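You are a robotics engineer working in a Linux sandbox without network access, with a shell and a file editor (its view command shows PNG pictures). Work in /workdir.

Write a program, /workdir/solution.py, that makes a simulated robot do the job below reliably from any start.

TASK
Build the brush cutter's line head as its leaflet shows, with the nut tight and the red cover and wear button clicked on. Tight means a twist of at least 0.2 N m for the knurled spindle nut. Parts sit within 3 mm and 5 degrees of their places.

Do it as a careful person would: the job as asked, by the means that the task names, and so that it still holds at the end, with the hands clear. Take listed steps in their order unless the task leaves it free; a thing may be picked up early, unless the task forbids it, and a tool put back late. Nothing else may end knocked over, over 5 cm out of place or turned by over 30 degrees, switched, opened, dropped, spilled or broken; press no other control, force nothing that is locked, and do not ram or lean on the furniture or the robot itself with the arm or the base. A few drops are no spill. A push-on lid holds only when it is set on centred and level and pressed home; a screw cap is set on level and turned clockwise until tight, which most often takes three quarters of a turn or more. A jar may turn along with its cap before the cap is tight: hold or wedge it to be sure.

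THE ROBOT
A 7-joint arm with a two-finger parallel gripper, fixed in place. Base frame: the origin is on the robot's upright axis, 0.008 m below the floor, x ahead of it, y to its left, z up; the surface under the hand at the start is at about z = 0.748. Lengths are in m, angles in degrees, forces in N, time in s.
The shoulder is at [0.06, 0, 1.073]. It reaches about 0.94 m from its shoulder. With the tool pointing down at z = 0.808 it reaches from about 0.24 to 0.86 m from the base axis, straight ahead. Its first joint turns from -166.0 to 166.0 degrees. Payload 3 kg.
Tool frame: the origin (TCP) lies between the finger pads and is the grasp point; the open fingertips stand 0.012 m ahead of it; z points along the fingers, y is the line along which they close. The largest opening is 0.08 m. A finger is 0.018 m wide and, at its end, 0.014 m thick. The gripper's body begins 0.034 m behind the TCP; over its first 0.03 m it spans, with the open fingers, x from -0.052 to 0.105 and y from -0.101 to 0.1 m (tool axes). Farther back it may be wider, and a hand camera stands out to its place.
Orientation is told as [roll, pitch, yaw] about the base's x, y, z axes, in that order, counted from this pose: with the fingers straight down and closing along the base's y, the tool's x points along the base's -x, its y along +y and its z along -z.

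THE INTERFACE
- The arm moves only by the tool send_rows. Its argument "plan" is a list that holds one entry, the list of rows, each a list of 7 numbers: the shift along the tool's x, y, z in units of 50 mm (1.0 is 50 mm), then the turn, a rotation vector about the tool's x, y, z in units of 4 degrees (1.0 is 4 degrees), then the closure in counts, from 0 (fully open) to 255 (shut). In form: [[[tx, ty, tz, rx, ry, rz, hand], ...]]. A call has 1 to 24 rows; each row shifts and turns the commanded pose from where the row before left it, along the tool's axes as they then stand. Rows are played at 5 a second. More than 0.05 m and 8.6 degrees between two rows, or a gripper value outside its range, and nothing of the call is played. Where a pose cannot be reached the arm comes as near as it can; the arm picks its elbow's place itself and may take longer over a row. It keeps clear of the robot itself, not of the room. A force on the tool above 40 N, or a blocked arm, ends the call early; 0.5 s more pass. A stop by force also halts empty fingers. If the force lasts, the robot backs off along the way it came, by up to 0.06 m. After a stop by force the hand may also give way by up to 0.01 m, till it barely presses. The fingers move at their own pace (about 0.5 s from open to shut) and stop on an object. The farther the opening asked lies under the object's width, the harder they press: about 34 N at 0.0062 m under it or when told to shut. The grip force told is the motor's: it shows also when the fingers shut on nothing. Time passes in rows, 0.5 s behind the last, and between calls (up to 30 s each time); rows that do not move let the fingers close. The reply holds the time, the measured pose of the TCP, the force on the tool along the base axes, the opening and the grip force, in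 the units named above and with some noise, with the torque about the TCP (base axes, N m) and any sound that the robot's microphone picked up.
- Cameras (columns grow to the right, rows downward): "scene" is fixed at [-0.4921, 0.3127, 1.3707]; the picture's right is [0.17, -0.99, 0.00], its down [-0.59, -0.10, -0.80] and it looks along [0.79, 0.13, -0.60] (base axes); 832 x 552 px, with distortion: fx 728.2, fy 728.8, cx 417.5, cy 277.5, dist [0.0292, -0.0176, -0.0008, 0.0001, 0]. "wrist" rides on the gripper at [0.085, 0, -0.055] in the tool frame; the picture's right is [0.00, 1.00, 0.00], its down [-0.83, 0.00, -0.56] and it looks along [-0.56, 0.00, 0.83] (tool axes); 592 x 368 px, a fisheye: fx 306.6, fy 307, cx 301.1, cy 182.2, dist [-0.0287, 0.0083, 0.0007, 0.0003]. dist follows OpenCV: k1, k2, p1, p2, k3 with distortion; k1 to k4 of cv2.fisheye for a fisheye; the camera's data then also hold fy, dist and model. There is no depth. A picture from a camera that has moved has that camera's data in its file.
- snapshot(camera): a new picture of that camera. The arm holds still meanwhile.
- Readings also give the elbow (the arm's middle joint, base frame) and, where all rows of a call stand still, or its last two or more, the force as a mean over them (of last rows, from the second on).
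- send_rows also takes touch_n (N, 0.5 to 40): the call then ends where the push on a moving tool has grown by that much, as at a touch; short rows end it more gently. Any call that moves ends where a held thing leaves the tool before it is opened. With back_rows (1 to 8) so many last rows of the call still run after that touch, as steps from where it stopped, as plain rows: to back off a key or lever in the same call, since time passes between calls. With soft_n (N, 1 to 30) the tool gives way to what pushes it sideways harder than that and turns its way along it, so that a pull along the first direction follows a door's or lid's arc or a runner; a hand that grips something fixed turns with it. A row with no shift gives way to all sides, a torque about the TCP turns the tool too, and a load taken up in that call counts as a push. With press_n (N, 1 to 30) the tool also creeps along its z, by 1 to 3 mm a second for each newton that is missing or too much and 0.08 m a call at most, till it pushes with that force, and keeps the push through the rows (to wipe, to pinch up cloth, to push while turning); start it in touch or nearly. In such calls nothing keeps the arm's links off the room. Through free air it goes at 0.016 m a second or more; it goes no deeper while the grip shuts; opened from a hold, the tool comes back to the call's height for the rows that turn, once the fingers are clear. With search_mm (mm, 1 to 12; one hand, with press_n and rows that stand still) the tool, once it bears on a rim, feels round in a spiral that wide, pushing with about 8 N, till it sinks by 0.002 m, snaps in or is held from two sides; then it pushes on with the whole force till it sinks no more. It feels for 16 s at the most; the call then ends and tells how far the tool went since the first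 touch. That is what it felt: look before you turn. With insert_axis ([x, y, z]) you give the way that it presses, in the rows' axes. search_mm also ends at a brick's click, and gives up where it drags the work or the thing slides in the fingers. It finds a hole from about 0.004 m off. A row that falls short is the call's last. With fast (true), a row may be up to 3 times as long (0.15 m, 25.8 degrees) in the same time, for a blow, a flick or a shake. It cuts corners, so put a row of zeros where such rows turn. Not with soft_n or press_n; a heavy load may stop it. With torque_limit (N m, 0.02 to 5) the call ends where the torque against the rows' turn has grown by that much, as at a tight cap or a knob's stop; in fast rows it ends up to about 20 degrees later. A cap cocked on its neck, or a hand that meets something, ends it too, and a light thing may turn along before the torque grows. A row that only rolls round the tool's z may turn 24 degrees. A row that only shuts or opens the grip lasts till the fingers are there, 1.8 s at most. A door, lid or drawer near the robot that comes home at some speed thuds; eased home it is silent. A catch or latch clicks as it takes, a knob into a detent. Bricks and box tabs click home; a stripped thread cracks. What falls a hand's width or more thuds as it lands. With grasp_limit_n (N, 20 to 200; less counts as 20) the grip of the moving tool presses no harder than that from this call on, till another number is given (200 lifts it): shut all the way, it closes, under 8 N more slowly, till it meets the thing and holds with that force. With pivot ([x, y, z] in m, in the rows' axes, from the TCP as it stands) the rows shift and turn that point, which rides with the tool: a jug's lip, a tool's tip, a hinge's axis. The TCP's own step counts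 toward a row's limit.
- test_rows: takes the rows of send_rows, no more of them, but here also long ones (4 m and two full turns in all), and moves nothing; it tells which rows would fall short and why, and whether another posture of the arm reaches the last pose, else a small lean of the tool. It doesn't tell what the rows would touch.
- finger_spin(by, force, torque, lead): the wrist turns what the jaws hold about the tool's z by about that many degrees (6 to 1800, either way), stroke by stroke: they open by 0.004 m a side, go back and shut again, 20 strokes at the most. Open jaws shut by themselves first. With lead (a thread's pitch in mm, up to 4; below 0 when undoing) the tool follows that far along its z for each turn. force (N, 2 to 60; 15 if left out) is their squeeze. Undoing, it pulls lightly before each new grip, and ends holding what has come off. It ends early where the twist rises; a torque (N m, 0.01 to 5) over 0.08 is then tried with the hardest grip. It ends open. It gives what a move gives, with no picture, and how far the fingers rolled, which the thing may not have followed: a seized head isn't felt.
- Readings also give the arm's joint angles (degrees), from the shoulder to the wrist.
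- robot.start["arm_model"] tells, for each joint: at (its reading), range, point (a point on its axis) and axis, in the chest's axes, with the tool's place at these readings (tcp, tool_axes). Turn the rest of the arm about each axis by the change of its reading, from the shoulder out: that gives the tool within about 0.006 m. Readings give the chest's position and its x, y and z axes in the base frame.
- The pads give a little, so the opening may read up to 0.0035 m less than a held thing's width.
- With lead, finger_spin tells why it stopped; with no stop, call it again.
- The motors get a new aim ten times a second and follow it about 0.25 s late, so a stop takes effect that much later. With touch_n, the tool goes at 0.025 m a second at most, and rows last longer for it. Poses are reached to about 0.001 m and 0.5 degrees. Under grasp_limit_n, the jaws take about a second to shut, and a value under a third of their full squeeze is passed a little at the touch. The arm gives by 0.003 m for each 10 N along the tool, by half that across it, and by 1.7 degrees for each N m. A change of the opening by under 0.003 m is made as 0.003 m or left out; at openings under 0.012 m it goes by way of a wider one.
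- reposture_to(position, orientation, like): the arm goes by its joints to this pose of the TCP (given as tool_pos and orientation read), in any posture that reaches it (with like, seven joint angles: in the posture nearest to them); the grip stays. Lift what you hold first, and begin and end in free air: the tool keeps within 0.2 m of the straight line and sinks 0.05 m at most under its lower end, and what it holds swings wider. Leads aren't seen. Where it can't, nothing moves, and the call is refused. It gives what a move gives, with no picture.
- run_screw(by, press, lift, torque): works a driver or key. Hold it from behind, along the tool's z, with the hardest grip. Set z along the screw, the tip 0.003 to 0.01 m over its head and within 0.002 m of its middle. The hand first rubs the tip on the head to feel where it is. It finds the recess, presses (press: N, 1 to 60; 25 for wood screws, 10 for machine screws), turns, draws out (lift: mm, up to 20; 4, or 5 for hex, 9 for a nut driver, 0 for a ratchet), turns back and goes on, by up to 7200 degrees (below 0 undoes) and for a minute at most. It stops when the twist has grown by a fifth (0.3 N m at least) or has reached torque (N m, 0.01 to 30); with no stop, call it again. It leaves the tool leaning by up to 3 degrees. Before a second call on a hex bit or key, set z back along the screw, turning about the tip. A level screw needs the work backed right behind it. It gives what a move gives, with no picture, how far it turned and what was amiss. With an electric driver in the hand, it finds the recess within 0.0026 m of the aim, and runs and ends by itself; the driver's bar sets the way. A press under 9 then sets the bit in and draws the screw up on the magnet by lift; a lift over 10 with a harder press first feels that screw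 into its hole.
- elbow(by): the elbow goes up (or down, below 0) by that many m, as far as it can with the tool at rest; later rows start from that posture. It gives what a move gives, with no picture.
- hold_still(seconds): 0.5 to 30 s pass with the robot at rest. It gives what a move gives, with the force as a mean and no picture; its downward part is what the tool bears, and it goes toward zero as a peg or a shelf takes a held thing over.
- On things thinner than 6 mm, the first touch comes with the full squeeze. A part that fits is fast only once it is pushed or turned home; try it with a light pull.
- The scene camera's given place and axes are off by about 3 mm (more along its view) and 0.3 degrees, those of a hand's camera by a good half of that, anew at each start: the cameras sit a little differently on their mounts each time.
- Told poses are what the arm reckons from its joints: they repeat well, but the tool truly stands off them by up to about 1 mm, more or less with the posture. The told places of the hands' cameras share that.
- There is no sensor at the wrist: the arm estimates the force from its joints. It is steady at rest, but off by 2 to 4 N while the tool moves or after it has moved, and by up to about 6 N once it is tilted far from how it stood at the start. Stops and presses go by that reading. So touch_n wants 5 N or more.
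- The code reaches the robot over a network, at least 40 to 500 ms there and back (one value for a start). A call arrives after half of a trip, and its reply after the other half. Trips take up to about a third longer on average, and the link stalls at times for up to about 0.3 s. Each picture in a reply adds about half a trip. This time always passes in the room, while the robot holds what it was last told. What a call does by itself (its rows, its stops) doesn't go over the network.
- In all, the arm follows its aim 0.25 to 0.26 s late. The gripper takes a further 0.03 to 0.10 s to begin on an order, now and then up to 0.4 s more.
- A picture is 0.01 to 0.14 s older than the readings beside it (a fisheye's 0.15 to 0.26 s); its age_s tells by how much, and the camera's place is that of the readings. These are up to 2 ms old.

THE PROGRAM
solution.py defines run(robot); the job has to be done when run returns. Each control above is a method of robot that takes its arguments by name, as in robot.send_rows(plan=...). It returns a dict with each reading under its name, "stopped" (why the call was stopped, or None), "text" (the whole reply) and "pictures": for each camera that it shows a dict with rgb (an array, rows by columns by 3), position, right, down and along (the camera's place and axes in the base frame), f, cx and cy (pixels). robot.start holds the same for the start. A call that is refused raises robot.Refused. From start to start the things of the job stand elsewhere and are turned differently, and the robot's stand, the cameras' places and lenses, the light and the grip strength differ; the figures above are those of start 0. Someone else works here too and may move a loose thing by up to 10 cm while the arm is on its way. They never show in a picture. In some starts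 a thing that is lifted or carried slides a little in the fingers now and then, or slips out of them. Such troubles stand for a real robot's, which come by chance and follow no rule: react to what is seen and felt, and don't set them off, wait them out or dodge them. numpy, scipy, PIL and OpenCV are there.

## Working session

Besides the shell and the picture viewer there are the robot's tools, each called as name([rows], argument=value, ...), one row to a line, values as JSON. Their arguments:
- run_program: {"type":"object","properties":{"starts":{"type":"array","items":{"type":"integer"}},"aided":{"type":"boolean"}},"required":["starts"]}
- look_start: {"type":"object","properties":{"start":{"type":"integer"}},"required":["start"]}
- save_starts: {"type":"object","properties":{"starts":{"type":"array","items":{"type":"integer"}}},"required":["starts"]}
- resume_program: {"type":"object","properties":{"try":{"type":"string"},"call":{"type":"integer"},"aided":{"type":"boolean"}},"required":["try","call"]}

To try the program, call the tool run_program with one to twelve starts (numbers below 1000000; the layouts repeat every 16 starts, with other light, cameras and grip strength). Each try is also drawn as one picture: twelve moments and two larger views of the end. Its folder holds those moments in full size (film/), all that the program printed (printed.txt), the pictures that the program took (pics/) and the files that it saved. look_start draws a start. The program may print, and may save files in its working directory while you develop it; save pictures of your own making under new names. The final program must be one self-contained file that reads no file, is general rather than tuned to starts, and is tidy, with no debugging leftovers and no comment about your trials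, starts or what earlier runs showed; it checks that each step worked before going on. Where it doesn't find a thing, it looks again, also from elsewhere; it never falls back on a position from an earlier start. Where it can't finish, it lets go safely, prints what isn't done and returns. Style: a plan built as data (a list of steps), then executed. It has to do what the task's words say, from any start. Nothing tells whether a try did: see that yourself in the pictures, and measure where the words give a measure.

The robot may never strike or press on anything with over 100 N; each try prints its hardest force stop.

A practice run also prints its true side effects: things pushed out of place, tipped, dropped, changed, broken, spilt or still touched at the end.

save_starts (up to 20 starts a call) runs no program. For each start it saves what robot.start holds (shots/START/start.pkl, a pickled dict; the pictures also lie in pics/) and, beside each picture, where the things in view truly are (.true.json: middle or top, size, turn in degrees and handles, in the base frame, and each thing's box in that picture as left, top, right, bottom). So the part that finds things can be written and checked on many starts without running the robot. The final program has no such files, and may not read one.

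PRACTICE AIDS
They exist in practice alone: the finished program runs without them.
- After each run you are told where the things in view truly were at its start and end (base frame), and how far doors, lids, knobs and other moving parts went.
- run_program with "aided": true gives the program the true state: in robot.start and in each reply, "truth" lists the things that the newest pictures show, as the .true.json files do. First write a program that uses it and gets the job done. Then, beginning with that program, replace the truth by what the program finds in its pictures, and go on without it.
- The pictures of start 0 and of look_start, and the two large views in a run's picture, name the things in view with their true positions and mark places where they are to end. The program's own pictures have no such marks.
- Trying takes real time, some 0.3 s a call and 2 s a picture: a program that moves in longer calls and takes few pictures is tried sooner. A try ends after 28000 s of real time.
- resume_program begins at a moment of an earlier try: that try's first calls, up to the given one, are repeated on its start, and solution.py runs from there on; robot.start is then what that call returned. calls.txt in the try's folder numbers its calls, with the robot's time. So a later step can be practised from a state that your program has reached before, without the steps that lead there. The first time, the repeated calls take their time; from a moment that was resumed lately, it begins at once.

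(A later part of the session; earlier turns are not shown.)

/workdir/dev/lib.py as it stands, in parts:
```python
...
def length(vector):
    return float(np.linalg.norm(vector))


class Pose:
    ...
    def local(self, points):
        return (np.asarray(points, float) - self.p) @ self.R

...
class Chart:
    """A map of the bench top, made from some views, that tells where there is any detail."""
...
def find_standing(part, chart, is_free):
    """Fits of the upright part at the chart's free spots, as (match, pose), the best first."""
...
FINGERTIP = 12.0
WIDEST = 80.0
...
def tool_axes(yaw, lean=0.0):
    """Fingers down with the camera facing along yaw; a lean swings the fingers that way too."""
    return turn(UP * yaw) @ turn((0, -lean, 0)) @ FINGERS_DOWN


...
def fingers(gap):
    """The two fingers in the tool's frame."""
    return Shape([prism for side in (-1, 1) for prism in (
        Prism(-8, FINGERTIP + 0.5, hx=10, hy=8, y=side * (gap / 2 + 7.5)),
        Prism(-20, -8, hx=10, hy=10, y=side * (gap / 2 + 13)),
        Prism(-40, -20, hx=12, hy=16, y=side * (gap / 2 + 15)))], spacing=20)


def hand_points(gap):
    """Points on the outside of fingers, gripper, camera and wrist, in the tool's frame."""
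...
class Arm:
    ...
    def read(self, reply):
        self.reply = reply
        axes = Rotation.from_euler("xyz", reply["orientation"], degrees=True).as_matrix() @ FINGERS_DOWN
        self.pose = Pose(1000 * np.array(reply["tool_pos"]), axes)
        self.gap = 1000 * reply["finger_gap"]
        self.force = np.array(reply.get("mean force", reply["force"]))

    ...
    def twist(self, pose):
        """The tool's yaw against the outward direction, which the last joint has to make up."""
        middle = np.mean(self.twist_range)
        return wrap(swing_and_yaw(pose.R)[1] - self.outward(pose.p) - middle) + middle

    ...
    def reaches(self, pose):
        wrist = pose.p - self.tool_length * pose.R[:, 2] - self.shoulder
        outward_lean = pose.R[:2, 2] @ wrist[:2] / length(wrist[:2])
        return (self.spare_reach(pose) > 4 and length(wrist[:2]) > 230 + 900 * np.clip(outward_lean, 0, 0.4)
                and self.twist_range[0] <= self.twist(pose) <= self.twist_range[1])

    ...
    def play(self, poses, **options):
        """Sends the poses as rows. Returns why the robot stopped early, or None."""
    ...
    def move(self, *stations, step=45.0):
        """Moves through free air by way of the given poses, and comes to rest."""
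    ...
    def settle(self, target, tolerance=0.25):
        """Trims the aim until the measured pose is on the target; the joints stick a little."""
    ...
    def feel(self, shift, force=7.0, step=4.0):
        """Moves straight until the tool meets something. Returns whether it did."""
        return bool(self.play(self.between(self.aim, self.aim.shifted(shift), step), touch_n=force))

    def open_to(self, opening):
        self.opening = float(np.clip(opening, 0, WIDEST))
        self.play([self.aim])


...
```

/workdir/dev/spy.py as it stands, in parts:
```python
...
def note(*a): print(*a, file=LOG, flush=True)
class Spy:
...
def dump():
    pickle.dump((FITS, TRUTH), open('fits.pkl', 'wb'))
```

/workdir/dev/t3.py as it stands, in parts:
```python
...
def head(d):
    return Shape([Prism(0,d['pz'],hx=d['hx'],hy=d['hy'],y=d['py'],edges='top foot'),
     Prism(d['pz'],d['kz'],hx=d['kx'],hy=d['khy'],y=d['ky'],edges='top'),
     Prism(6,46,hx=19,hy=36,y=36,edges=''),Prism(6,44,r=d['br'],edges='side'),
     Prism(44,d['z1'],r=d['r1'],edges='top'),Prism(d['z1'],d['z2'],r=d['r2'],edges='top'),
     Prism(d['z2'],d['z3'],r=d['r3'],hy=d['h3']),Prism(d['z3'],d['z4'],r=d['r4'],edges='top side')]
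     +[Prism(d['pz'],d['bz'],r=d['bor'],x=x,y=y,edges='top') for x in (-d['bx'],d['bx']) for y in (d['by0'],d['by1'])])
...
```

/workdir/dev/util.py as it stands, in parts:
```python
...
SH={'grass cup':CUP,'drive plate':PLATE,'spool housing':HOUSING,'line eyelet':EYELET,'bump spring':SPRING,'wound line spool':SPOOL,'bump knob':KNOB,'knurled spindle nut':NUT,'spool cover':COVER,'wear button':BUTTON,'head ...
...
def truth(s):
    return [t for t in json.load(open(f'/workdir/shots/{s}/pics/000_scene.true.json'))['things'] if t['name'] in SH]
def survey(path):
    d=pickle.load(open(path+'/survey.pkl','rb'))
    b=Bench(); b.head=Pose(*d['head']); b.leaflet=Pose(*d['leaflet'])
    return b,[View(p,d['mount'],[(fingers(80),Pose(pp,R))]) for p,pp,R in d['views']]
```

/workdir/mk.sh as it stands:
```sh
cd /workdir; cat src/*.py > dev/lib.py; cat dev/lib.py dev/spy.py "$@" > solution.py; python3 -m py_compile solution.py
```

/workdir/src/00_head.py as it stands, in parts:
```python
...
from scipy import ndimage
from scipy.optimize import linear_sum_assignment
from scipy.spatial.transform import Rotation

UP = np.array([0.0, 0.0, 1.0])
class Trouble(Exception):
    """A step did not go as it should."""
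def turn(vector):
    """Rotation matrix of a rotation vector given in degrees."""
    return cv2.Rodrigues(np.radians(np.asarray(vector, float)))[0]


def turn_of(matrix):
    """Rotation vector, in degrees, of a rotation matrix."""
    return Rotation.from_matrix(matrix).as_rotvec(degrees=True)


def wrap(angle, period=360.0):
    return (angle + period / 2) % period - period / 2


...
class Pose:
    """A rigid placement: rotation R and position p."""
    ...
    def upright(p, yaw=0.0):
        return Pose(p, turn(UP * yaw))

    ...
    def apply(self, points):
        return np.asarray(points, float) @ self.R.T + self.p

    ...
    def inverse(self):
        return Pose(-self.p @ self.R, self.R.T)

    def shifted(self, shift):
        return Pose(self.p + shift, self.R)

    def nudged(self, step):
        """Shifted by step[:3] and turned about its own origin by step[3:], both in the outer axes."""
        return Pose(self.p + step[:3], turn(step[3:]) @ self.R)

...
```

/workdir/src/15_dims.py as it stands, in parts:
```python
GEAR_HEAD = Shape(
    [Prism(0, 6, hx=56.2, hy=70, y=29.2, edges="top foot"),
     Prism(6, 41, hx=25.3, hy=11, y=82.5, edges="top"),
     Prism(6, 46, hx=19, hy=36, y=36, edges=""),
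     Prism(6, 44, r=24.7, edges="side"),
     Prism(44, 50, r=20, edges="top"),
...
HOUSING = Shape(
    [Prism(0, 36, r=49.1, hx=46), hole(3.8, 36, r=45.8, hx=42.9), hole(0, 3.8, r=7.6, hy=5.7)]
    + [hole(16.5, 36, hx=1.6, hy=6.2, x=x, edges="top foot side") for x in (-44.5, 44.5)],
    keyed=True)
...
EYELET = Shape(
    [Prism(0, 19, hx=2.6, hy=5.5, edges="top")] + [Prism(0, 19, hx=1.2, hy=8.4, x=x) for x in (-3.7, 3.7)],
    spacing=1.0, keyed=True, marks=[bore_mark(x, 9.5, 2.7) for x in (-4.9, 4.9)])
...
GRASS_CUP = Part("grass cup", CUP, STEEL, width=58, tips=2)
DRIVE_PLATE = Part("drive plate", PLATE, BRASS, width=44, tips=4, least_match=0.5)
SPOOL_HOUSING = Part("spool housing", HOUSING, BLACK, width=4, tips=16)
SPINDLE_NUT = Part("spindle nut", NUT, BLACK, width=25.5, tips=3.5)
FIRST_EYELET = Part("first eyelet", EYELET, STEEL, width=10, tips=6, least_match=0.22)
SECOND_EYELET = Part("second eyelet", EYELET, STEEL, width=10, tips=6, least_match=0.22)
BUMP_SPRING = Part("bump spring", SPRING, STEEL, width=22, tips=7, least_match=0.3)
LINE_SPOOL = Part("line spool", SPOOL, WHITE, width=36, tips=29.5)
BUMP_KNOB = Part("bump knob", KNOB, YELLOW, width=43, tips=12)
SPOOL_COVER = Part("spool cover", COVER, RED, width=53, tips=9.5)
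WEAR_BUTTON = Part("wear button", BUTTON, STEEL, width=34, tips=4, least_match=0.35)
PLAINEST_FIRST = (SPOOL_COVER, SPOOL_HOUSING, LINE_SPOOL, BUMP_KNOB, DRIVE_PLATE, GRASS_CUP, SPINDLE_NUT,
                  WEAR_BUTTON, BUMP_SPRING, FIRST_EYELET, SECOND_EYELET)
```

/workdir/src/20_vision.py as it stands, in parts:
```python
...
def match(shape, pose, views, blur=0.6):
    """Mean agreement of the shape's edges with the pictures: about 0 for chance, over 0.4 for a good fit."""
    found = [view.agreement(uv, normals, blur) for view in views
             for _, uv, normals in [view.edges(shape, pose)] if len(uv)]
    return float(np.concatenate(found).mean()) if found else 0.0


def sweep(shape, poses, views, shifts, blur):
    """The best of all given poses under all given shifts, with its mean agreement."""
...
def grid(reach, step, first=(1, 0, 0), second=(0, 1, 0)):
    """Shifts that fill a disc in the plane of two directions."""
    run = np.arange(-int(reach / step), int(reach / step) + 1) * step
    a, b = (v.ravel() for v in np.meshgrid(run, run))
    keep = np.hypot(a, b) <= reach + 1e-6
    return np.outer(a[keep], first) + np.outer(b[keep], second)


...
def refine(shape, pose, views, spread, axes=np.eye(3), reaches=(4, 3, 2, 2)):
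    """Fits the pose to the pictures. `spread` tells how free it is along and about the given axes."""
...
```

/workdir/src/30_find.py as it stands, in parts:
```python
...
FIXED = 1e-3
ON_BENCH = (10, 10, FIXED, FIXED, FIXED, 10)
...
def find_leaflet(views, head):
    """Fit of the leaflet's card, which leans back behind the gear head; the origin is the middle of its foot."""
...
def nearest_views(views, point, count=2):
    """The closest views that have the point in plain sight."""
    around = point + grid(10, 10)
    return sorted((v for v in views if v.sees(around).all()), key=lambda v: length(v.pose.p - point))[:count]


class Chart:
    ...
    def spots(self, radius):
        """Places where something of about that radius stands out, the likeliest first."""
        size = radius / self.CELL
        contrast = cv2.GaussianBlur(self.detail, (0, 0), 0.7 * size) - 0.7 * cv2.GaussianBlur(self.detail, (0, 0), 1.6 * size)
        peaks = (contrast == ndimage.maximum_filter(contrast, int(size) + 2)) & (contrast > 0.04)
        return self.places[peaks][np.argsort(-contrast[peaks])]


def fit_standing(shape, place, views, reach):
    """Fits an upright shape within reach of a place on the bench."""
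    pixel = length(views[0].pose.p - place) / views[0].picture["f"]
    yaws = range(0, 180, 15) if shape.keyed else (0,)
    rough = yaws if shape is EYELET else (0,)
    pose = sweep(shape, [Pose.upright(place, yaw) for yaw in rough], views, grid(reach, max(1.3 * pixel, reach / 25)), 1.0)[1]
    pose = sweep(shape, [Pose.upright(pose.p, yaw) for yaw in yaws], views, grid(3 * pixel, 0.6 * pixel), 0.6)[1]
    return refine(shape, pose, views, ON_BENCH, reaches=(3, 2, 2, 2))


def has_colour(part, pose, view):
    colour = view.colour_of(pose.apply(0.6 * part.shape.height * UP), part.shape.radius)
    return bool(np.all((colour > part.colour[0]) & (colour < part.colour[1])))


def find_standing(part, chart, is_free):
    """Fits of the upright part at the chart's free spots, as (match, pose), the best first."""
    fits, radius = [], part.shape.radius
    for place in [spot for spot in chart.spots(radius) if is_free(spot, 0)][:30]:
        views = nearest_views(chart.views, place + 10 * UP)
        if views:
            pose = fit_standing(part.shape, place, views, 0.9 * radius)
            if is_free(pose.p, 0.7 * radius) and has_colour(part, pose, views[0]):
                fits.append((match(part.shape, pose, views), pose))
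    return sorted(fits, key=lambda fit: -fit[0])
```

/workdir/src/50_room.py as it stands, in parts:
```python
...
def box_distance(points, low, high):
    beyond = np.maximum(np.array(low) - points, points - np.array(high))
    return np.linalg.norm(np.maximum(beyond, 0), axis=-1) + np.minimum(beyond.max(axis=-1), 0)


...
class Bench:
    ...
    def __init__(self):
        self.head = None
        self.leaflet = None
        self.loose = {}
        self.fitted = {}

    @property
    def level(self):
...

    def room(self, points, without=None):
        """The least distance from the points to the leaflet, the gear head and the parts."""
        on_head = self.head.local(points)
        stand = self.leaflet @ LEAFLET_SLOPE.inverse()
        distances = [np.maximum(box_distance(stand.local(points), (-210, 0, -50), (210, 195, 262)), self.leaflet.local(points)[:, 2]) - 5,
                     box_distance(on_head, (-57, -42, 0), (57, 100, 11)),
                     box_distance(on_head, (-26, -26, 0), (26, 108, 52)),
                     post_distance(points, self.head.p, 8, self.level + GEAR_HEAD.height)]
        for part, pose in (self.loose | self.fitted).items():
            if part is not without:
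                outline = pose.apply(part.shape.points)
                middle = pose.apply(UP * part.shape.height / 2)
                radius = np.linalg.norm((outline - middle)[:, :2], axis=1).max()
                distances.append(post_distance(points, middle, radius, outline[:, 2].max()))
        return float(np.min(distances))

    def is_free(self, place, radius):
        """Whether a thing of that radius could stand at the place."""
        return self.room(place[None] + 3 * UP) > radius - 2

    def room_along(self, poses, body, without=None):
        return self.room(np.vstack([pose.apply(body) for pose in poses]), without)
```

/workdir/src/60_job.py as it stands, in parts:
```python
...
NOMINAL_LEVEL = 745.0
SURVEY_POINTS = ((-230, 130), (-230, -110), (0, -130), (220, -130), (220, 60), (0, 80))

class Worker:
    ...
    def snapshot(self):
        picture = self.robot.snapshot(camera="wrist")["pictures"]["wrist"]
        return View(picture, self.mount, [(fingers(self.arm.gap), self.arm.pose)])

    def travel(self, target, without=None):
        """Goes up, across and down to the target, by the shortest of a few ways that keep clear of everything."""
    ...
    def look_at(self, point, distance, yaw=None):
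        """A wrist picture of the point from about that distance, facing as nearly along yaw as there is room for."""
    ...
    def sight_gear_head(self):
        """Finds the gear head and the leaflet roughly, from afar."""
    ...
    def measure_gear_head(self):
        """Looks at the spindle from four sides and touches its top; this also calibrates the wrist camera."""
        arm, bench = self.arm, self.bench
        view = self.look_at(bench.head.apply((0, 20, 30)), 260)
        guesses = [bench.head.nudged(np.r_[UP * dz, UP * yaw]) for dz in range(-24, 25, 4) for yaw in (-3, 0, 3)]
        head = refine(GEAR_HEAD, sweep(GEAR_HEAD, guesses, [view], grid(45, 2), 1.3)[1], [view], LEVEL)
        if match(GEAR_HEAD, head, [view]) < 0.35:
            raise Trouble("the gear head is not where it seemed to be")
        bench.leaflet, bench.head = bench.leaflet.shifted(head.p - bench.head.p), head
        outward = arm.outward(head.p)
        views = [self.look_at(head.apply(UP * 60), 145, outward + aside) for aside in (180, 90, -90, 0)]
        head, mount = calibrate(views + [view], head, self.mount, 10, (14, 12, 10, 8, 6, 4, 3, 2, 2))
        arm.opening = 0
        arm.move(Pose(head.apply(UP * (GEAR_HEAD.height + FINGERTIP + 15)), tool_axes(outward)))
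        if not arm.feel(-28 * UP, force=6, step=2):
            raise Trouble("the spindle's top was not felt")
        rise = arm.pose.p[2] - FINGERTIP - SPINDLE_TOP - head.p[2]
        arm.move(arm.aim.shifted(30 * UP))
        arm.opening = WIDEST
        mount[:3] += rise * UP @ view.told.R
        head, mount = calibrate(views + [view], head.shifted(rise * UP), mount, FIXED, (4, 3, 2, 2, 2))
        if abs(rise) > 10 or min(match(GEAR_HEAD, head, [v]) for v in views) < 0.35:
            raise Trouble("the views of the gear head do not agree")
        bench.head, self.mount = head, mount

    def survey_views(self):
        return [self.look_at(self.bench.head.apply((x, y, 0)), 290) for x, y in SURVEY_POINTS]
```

View /workdir/pics/a.png

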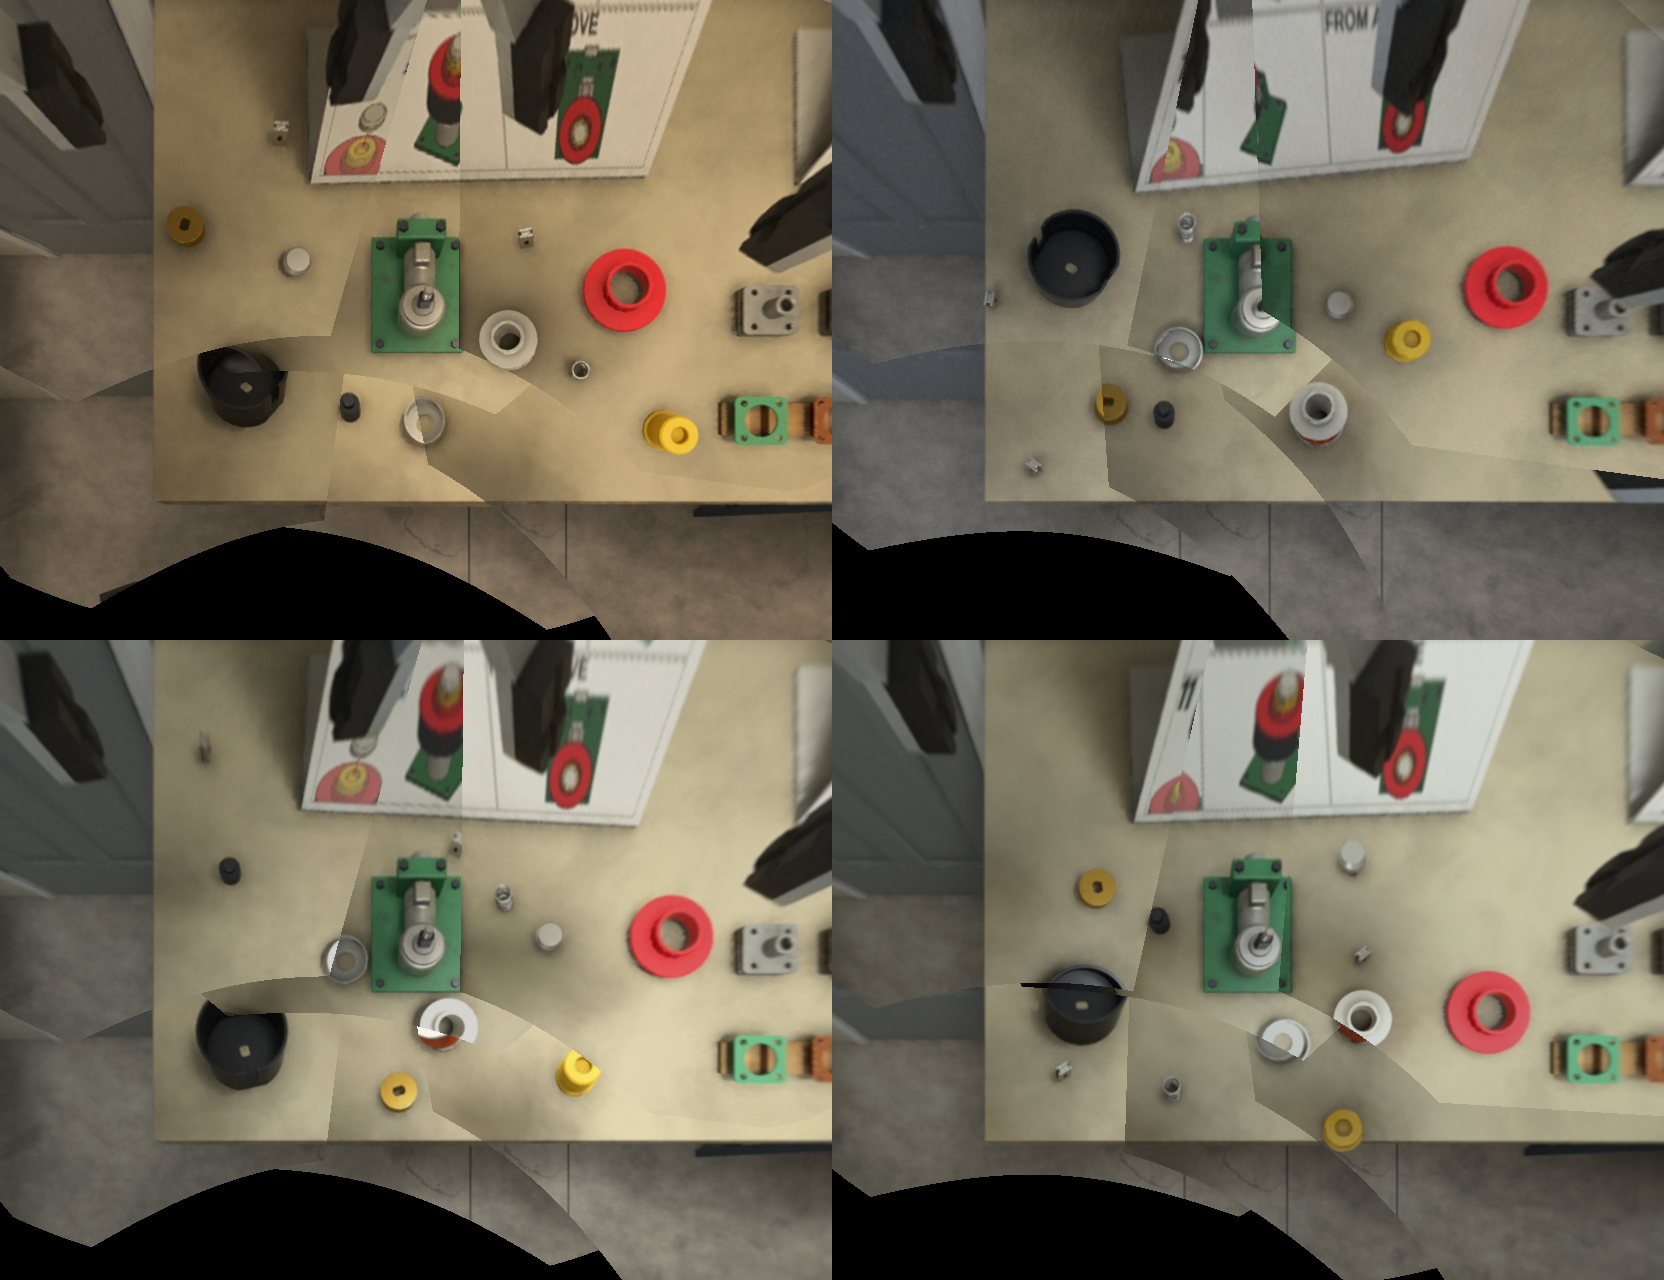

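```bash
cd /workdir && cat > dev/t8.py <<'E'
from util import *
for path in sys.argv[1:]:
    s=int(path.split('start')[1]); b,V=survey(path); t0=time.time()
    for v in V: v.screens.append((GEAR_HEAD,b.head))
    ch=Chart(V,b.head,(-430,-330),(430,360)); print(path,'%.1f'%(time.time()-t0))
    T=truth(s)
    def iso(p):
        d=np.linalg.norm(ch.places-p,axis=2)
        return ch.detail[d<10].mean(), np.percentile(ch.detail[(d>20)&(d<32)],60), ch.detail[(d>20)&(d<32)].mean()
    for part in PLAINEST_FIRST[:-1]:
        f=find_standing(part,ch,b.is_free)
        if not f: print('  NONE',part.name); continue
        b.loose[part]=p=f[0][1]
        if part in (BUMP_SPRING,FIRST_EYELET):
          for sc,p in f[:(4 if part is BUMP_SPRING else 12)]:
            e,t=min(((length(np.array(t['centre'][:2])*1000-p.p[:2]),t) for t in T if SH[t['name']] is part.shape),key=lambda x:x[0])
            print('  %-14s %.2f %s'%(part.name,sc,'TRUE' if e<6 else '    '),b.head.local(p.p)[:2].round(),np.array(iso(p.p)))
E
python3 dev/t8.py runs/006*
```

```text
runs/006_start0 0.6
  bump spring    0.57 TRUE [200. -63.] [0.77 0.06 0.07]
  bump spring    0.32      [-173.  218.] [0.75 0.23 0.23]
  bump spring    0.27      [432.  14.] [0.62 0.45 0.42]
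  bump spring    0.17      [137.  99.] [0.79 0.06 0.09]
  first eyelet   0.41 TRUE [137.  95.] [0.79 0.07 0.08]
  first eyelet   0.33 TRUE [-172.  223.] [0.79 0.24 0.23]
  first eyelet   0.27      [ 192. -222.] [0.26 0.07 0.15]
  first eyelet   0.27      [ 333. -232.] [0.69 0.22 0.25]
  first eyelet   0.27      [-328.  278.] [0.49 0.17 0.2 ]
  first eyelet   0.24      [437.  15.] [0.63 0.49 0.45]
  first eyelet   0.23      [-260.  -42.] [0.73 0.31 0.3 ]
  first eyelet   0.21      [  64. -223.] [0.25 0.05 0.17]
  first eyelet   0.16      [ 395. -157.] [0.45 0.49 0.4 ]
  first eyelet   0.11      [397.  26.] [0.77 0.49 0.42]
  first eyelet   0.06      [391. -14.] [0.79 0.39 0.41]
  first eyelet   0.05      [265. 156.] [0.37 0.18 0.21]
runs/006_start10 0.5
  bump spring    0.40 TRUE [-77. 108.] [0.66 0.17 0.2 ]
  bump spring    0.25      [-268. -193.] [0.57 0.04 0.05]
  bump spring    0.23      [431.  12.] [0.65 0.46 0.4 ]
  bump spring    0.15      [391. -11.] [0.75 0.43 0.42]
  first eyelet   0.52      [ 435. -226.] [0.68 0.21 0.24]
  first eyelet   0.36      [  19. -223.] [0.33 0.06 0.13]
  first eyelet   0.33      [-358.  274.] [0.53 0.11 0.17]
  first eyelet   0.30 TRUE [-267. -187.] [0.59 0.04 0.04]
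  first eyelet   0.28 TRUE [-318.   23.] [0.63 0.09 0.12]
  first eyelet   0.18      [440.  15.] [ nan 0.67 0.53]
  first eyelet   0.04      [243. 173.] [0.26 0.18 0.22]
  first eyelet   0.04      [252.  21.] [0.48 0.2  0.29]
  first eyelet   0.03      [251.  13.] [0.4  0.21 0.31]
  first eyelet   0.03      [388. -13.] [0.79 0.39 0.4 ]
  first eyelet   0.01      [261.   2.] [0.53 0.23 0.31]
  first eyelet   -0.00      [397.  26.] [0.76 0.55 0.45]
runs/006_start3 0.5
  bump spring    0.47 TRUE [111.  70.] [0.74 0.13 0.13]
  bump spring    0.44      [418.   5.] [0.66 0.86 0.74]
  bump spring    0.24      [-265.  251.] [0.76 0.11 0.15]
  bump spring    0.17      [ 44. 131.] [0.81 0.26 0.26]
  first eyelet   0.46 TRUE [ 48. 133.] [0.82 0.26 0.27]
  first eyelet   0.31      [ 189. -222.] [0.34 0.06 0.16]
  first eyelet   0.29 TRUE [-263.  253.] [0.75 0.11 0.16]
  first eyelet   0.21      [436.  15.] [0.71 0.46 0.44]
  first eyelet   0.13      [-330.  281.] [0.44 0.2  0.23]
  first eyelet   0.11      [398.  27.] [0.8  0.47 0.42]
  first eyelet   0.07      [-335.  237.] [0.19 0.16 0.21]
  first eyelet   0.05      [248. 145.] [0.42 0.18 0.22]
  first eyelet   0.04      [382. -13.] [0.8  0.46 0.43]
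  first eyelet   0.03      [253.  -7.] [0.28 0.14 0.24]
  first eyelet   0.00      [ 380. -138.] [0.91 0.75 0.52]
  first eyelet   -0.01      [185. 148.] [0.41 0.32 0.34]
runs/006_start30 0.5
  bump spring    0.51 TRUE [ -94. -167.] [0.8  0.05 0.08]
  bump spring    0.43      [418.   5.] [0.67 0.84 0.74]
  bump spring    0.18      [-230. -149.] [0.74 0.04 0.06]
  bump spring    0.15      [393. -12.] [0.81 0.5  0.47]
  first eyelet   0.38 TRUE [-232. -146.] [0.78 0.05 0.08]
  first eyelet   0.34      [  47. -223.] [0.27 0.1  0.18]
  first eyelet   0.30 TRUE [141.   1.] [0.74 0.08 0.08]
  first eyelet   0.25      [ 326. -231.] [0.47 0.22 0.24]
  first eyelet   0.23      [-261.  -79.] [0.69 0.38 0.32]
  first eyelet   0.21      [438.  16.] [ nan 0.59 0.5 ]
  first eyelet   0.19      [  84. -238.] [0.45 0.27 0.33]
  first eyelet   0.10      [ 381. -139.] [0.92 0.83 0.54]
  first eyelet   0.06      [246. 160.] [0.4  0.21 0.24]
  first eyelet   0.03      [381. -14.] [0.79 0.43 0.38]
  first eyelet   0.01      [401.  27.] [0.77 0.61 0.48]
  first eyelet   0.01      [233. -87.] [0.37 0.14 0.23]/workdir/dev/t8.py:9: RuntimeWarning: Mean of empty slice.
  return ch.detail[d<10].mean(), np.percentile(ch.detail[(d>20)&(d<32)],60), ch.detail[(d>20)&(d<32)].mean()
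numpy/_core/_methods.py:144: RuntimeWarning: invalid value encountered in divide
  ret = ret.dtype.type(ret / rcount)
```

```bash
cd /workdir && python3 - <<'E'
import re
def sub(path,a,b):
    s=open(path).read(); assert a in s,(path,a); open(path,'w').write(s.replace(a,b))
sub('src/00_head.py','from scipy.optimize import linear_sum_assignment\n','from scipy.spatial import KDTree\n')
sub('src/30_find.py','''        return self.places[peaks][np.argsort(-contrast[peaks])]
''','''        return self.places[peaks][np.argsort(-contrast[peaks])]

    def standing_out(self, place, radius):
        """How much more detail there is within the radius than on the bench round it."""
        distance = np.linalg.norm(self.places - place, axis=2)
        inner, ring = distance < radius, np.abs(distance - radius - 16) < 6
        return float(self.detail[inner].mean() - self.detail[ring].mean()) if inner.any() else 0.0

    def crowded(self):
        """The places that are taken up by something."""
        return self.places[cv2.GaussianBlur(self.detail, (0, 0), 3) > 0.5]
''')
s=open('src/30_find.py').read()
s=s[:s.index('def find_standing')]+'''def find_standing(part, chart, is_free):
    """Poses in which the part may be standing at the chart's free spots, the likeliest first."""
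    fits, radius = [], part.shape.radius
    for place in [spot for spot in chart.spots(radius) if is_free(spot, 0)][:20]:
        views = nearest_views(chart.views, place + 10 * UP)
        if views:
            pose = fit_standing(part.shape, place, views, 0.9 * radius)
            if is_free(pose.p, 0.7 * radius) and has_colour(part, pose, views[0]):
                alone = np.clip(2 * chart.standing_out(pose.p, radius), 0, 1) if radius < 12 else 1.0
                fits.append((alone * match(part.shape, pose, views), pose))
    return [pose for score, pose in sorted(fits, key=lambda fit: -fit[0]) if score > 0.4 * part.least_match]


def fit_near(shape, pose, view, reach):
    """Fits a shape that lies as the pose says, but may be shifted within reach and turned a little."""
    guesses = [pose.nudged(np.r_[0, 0, 0, UP * yaw]) for yaw in (range(-90, 90, 6) if shape.keyed else (0,))]
    return refine(shape, sweep(shape, guesses, [view], grid(reach, max(0.5, reach / 16)), 1.0)[1], [view], ON_BENCH)


'''
open('src/30_find.py','w').write(s)
sub('src/50_room.py','''        self.fitted = {}
''','''        self.fitted = {}
        self.clutter = KDTree(np.zeros((0, 2)))
''')
sub('src/50_room.py','''    def room(self, points, without=None):
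        """The least distance from the points to the leaflet, the gear head and the parts."""''','''    def distances(self, points, without=None):
        """How far each point is from the nearest of leaflet, gear head, parts and other things."""''')
sub('src/50_room.py','''self.level + GEAR_HEAD.height)]
''','''self.level + GEAR_HEAD.height),
                     box_distance(np.c_[np.minimum(self.clutter.query(points[:, :2])[0], 999), on_head[:, 2]], (-3, 0), (3, 40))]
''')
sub('src/50_room.py','''        return float(np.min(distances))
''','''        return np.min(distances, axis=0)

    def room(self, points, without=None):
        return float(self.distances(points, without).min())

    def note_clutter(self, places):
        """Keeps those of the places that no known thing accounts for, to stay clear of them."""
        self.clutter = KDTree(np.vstack([self.clutter.data, places[self.distances(places + 3 * UP) > 25, :2]]))
''')
sub('src/60_job.py','force=6, step=2','force=6, step=1')
sub('src/60_job.py','''    def survey_views(self):
        return [self.look_at(self.bench.head.apply((x, y, 0)), 290) for x, y in SURVEY_POINTS]
''','''    def chart_bench(self):
        """Looks over the whole work area."""
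        head = self.bench.head
        views = [self.look_at(head.apply((x, y, 0)), 290) for x, y in SURVEY_POINTS]
        for view in views:
            view.screens.append((GEAR_HEAD, head))
        return Chart(views, head, *WORK_AREA)

    def survey(self):
        """Finds the parts on the bench, and whatever else stands there."""
        bench, chart = self.bench, self.chart_bench()
        bench.leaflet = find_leaflet(chart.views, bench.head)[1]
        for part in PLAINEST_FIRST:
            for pose in find_standing(part, chart, bench.is_free)[:1]:
                bench.loose[part] = pose
        bench.note_clutter(chart.crowded())
''')
sub('src/60_job.py','''SURVEY_POINTS =''','''WORK_AREA = ((-430, -330), (480, 360))
SURVEY_POINTS =''')
E
cat > src/70_hand.py <<'E'
# ---------------------------------------------------------------- taking and carrying

HOVER = 55.0


def grasps(part, pose, lean):
    """Tool poses, with that lean, in which the fingers can shut on the standing part."""
    a = np.radians(abs(lean))
    height = part.tips + FINGERTIP * np.cos(a) + 9 * np.sin(a)
    if part.shape is HOUSING:
        holds = [Pose.upright((0, 0, 0), side + by) @ Pose((0, 47.4, height), tool_axes(yaw, lean))
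                 for side in (0, 180) for by in range(-45, 46, 15) for yaw in (0, 180)]
    else:
        holds = [Pose(UP * height, tool_axes(yaw, lean)) for yaw in ((90, 270) if part.shape is EYELET else range(0, 360, 10))]
    return [pose @ hold for hold in holds]


class Handler(Worker):
    """Picks parts up and keeps track of how they sit in the fingers."""

    def __init__(self, robot):
        super().__init__(robot)
        self.held = None

    def awkwardness(self, tool, opening, without=None):
        """A cost for coming down to a tool pose; infinite where that cannot be done."""
        arm = self.arm
        way = [tool.shifted(UP * rise) for rise in (0, 20, HOVER)]
        if not all(arm.reaches(pose) for pose in way):
            return np.inf
        room = self.bench.room_along(way, hand_points(opening), without)
        return abs(arm.twist(tool)) / 10 + 2 * max(0, 15 - room) if room > 2 else np.inf

    def seatings(self, part, held, seat):
        """Tool poses that put the part, held that way, on its seat, each with its cost; the best first."""
        tools = [seat @ Pose.upright((0, 0, 0), yaw) @ held.inverse() for yaw in range(0, 360, 180 if part.shape.keyed else 10)]
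        return sorted(((self.awkwardness(tool.shifted(45 * UP), part.width), tool) for tool in tools), key=lambda option: option[0])

    def choose_grasp(self, part, seat):
        pose, options = self.bench.loose[part], []
        for grasp in grasps(part, pose, 0):
            cost = self.awkwardness(grasp, part.width + 16, part)
            if part.shape.keyed:
                cost += 2 * self.seatings(part, grasp.inverse() @ pose, seat)[0][0]
            options.append((cost, grasp))
        cost, grasp = min(options, key=lambda option: option[0])
        return grasp if np.isfinite(cost) else None

    def take(self, part, grasp):
        arm, bench, shape = self.arm, self.bench, part.shape
        hold = bench.loose[part].inverse() @ grasp
        arm.opening = min(part.width + 16, WIDEST)
        self.travel(grasp.shifted(HOVER * UP))
        view = self.snapshot()
        pose = fit_near(shape, bench.loose[part], view, 8)
        note(part.name, 'hover', match(shape, pose, [view]), pose.p - bench.loose[part].p, wrap(pose.yaw - bench.loose[part].yaw))
        grasp = pose @ hold
        above = grasp.shifted(UP * (shape.height - part.tips + 5))
        arm.move(above)
        arm.settle(above, 0.5)
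        if arm.feel(grasp.p - above.p, step=3):
            raise Trouble("the fingers met something")
        arm.settle(grasp)
        arm.open_to(0)
        view = self.snapshot()
        held = refine(shape, sweep(shape, [pose], [view], grid(3, 0.3), 1.0)[1], [view], ON_BENCH)
        note('gripped', match(shape, held, [view]), (held.p - pose.p) @ arm.pose.R, wrap(held.yaw - pose.yaw), arm.pose.local(held.p))
        self.held = arm.pose.inverse() @ held
        self.see_held(part, view)
        del bench.loose[part]
        self.load = self.held.apply(shape.points[::4])
        arm.move(arm.aim.shifted(20 * UP), step=10)

    def see_held(self, part, view):
        tool, shape = self.arm.pose, part.shape
        guesses = [tool @ Pose(R=turn((0, pitch, 0))) @ self.held for pitch in range(-12, 13, 3)]
        pose = sweep(shape, guesses, [view], grid(8, 0.5, tool.R[:, 0], tool.R[:, 2]), 1.0)[1]
        pose = refine(shape, pose, [view], (3, 1, 3, 0.3, 3, 3 * shape.keyed + FIXED), tool.R)
        held = tool.inverse() @ pose
        note('held', round(match(shape, tool @ self.held, [view]), 2), round(match(shape, pose, [view]), 2), held.p - self.held.p, turn_of(held.R @ self.held.R.T))
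        return held


E
cat > dev/x5.py <<'E'
SEATS = [(GRASS_CUP, 0, 50, 81), (DRIVE_PLATE, 0, 53, 81), (SPOOL_HOUSING, 0, 65, 81), (SPINDLE_NUT, 0, 69, 101), (FIRST_EYELET, -44.5, 82, 101), (SECOND_EYELET, 44.5, 82, 101),
         (BUMP_SPRING, 0, 85, 101), (LINE_SPOOL, 0, 69, 107), (BUMP_KNOB, 0, 97, 107), (SPOOL_COVER, 0, 96, 125), (WEAR_BUTTON, 0, 119, 125)]
def run(robot):
    robot = Spy(robot)
    w = Handler(robot); arm, bench = w.arm, w.bench
    try:
        w.sight_gear_head(); w.measure_gear_head(); w.survey()
        note('head', bench.head.p, bench.head.yaw, w.mount)
        for part, x, z, top in SEATS:
            seat = bench.head @ Pose((x, 0, z))
            w.take(part, w.choose_grasp(part, seat))
            cost, tool = w.seatings(part, w.held, seat)[0]
            w.travel(tool.shifted(UP * (top - z + 16)))
            view = w.snapshot(); w.see_held(part, view)
            view.screens += [(part.shape, arm.pose @ w.held)]
            if SPOOL_HOUSING in bench.fitted:
                view.screens += [(p.shape, q) for p, q in bench.fitted.items() if p is not SPOOL_HOUSING]
                h = refine(HOUSING, bench.fitted[SPOOL_HOUSING], [view], ON_BENCH); note('housing', match(HOUSING, h, [view]), bench.head.local(h.p), wrap(h.yaw - bench.head.yaw))
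            above = tool.shifted(UP * (top - z + 3))
            arm.move(above); arm.settle(above)
            t = arm.feel(-UP * (top - z + 8), force=6, step=1.5)
            foot = lambda: bench.head.local((arm.pose @ w.held).p)
            note('PLACED', part.name, t, foot(), z); print(part.name, t, foot(), z)
            if part is SPINDLE_NUT:
                arm.read(robot.finger_spin(by=1080, force=20, torque=0.35, lead=1.25)); arm.aim = arm.pose
                note(foot())
            if part in (SPOOL_COVER, WEAR_BUTTON):
                arm.play([arm.aim] * 15, press_n=28); note(foot())
                arm.move(arm.pose)
            arm.open_to(part.width + 8)
            w.load = np.zeros((0, 3)); bench.fitted[part] = seat
            arm.move(Pose([*arm.aim.p[:2], bench.level + max(top, z + part.shape.height) + 50], arm.aim.R), step=15)
            w.snapshot()
    except Exception:
        traceback.print_exc()
    dump()
E
sh mk.sh dev/x5.py
```

```text
(no output)
```

run_program(starts=[0], aided=true)

```text
start 0: the program ran to its end; ended at 248 s after 124 calls; force stops 0; side effects: none; picture: runs/007_start0/film.png
truly, at the start (base frame, m): grass cup middle [0.238, 0.379, 0.754], turned 17.0 degrees; drive plate middle [-0.03, 0.656, 0.754], turned 68.0 degrees; spool housing middle [0.02, 0.451, 0.766], turned 132.0 degrees; line eyelet middle [0.388, 0.59, 0.758], turned 94.0 degrees; line eyelet middle [0.095, 0.751, 0.758], turned -101.0 degrees; bump spring middle [0.432, 0.425, 0.759], turned -51.0 degrees; wound line spool middle [0.355, 0.468, 0.767], turned -177.0 degrees; bump knob middle [0.53, 0.341, 0.762], turned 105.0 degrees; knurled spindle nut middle [0.146, 0.406, 0.759], turned -153.0 degrees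; spool cover middle [0.499, 0.515, 0.758], turned -31.0 degrees; wear button middle [0.098, 0.597, 0.756], turned -59.0 degrees
truly, at the end (base frame, m): spool housing middle [0.241, 0.51, 0.831], turned 172.0 degrees; line eyelet middle [0.388, 0.59, 0.758], turned 94.0 degrees; line eyelet middle [0.095, 0.751, 0.758], turned -101.0 degrees; bump spring middle [0.432, 0.425, 0.759], turned -51.0 degrees; wound line spool middle [0.355, 0.468, 0.767], turned -177.0 degrees; bump knob middle [0.53, 0.341, 0.762], turned 105.0 degrees; knurled spindle nut middle [0.241, 0.51, 0.832], turned -105.0 degrees; spool cover middle [0.499, 0.515, 0.758], turned -31.0 degrees; wear button middle [0.098, 0.597, 0.756], turned -59.0 degrees; line head leaflet middle [0.344, 0.768, 0.881], turned -5.0 degrees; base gasket middle [0.634, 0.343, 0.764], turned -7.0 degrees; cylinder head middle [0.664, 0.47, 0.762], turned -7.0 degrees
grass cup True [ 0.07  0.12 50.  ] 50
drive plate True [ 0.29 -0.25 58.6 ] 53
spool housing True [-0.13 -0.84 66.85] 65
spindle nut True [-0.33  0.34 76.7 ] 69
Traceback (most recent call last):
  File "solution.py", line 1030, in run
    w.take(part, w.choose_grasp(part, seat))
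    ~~~~~~^^^^^^^^^^^^^^^^^^^^^^^^^^^^^^^^^^
  File "solution.py", line 955, in take
    hold = bench.loose[part].inverse() @ grasp
           ~~~~~~~~~~~~~~~~~~~~~~~~~~~~^~~~~~~
  File "solution.py", line 54, in __matmul__
    return Pose(self.apply(other.p), self.R @ other.R)
                           ^^^^^^^
AttributeError: 'NoneType' object has no attribute 'p'
```

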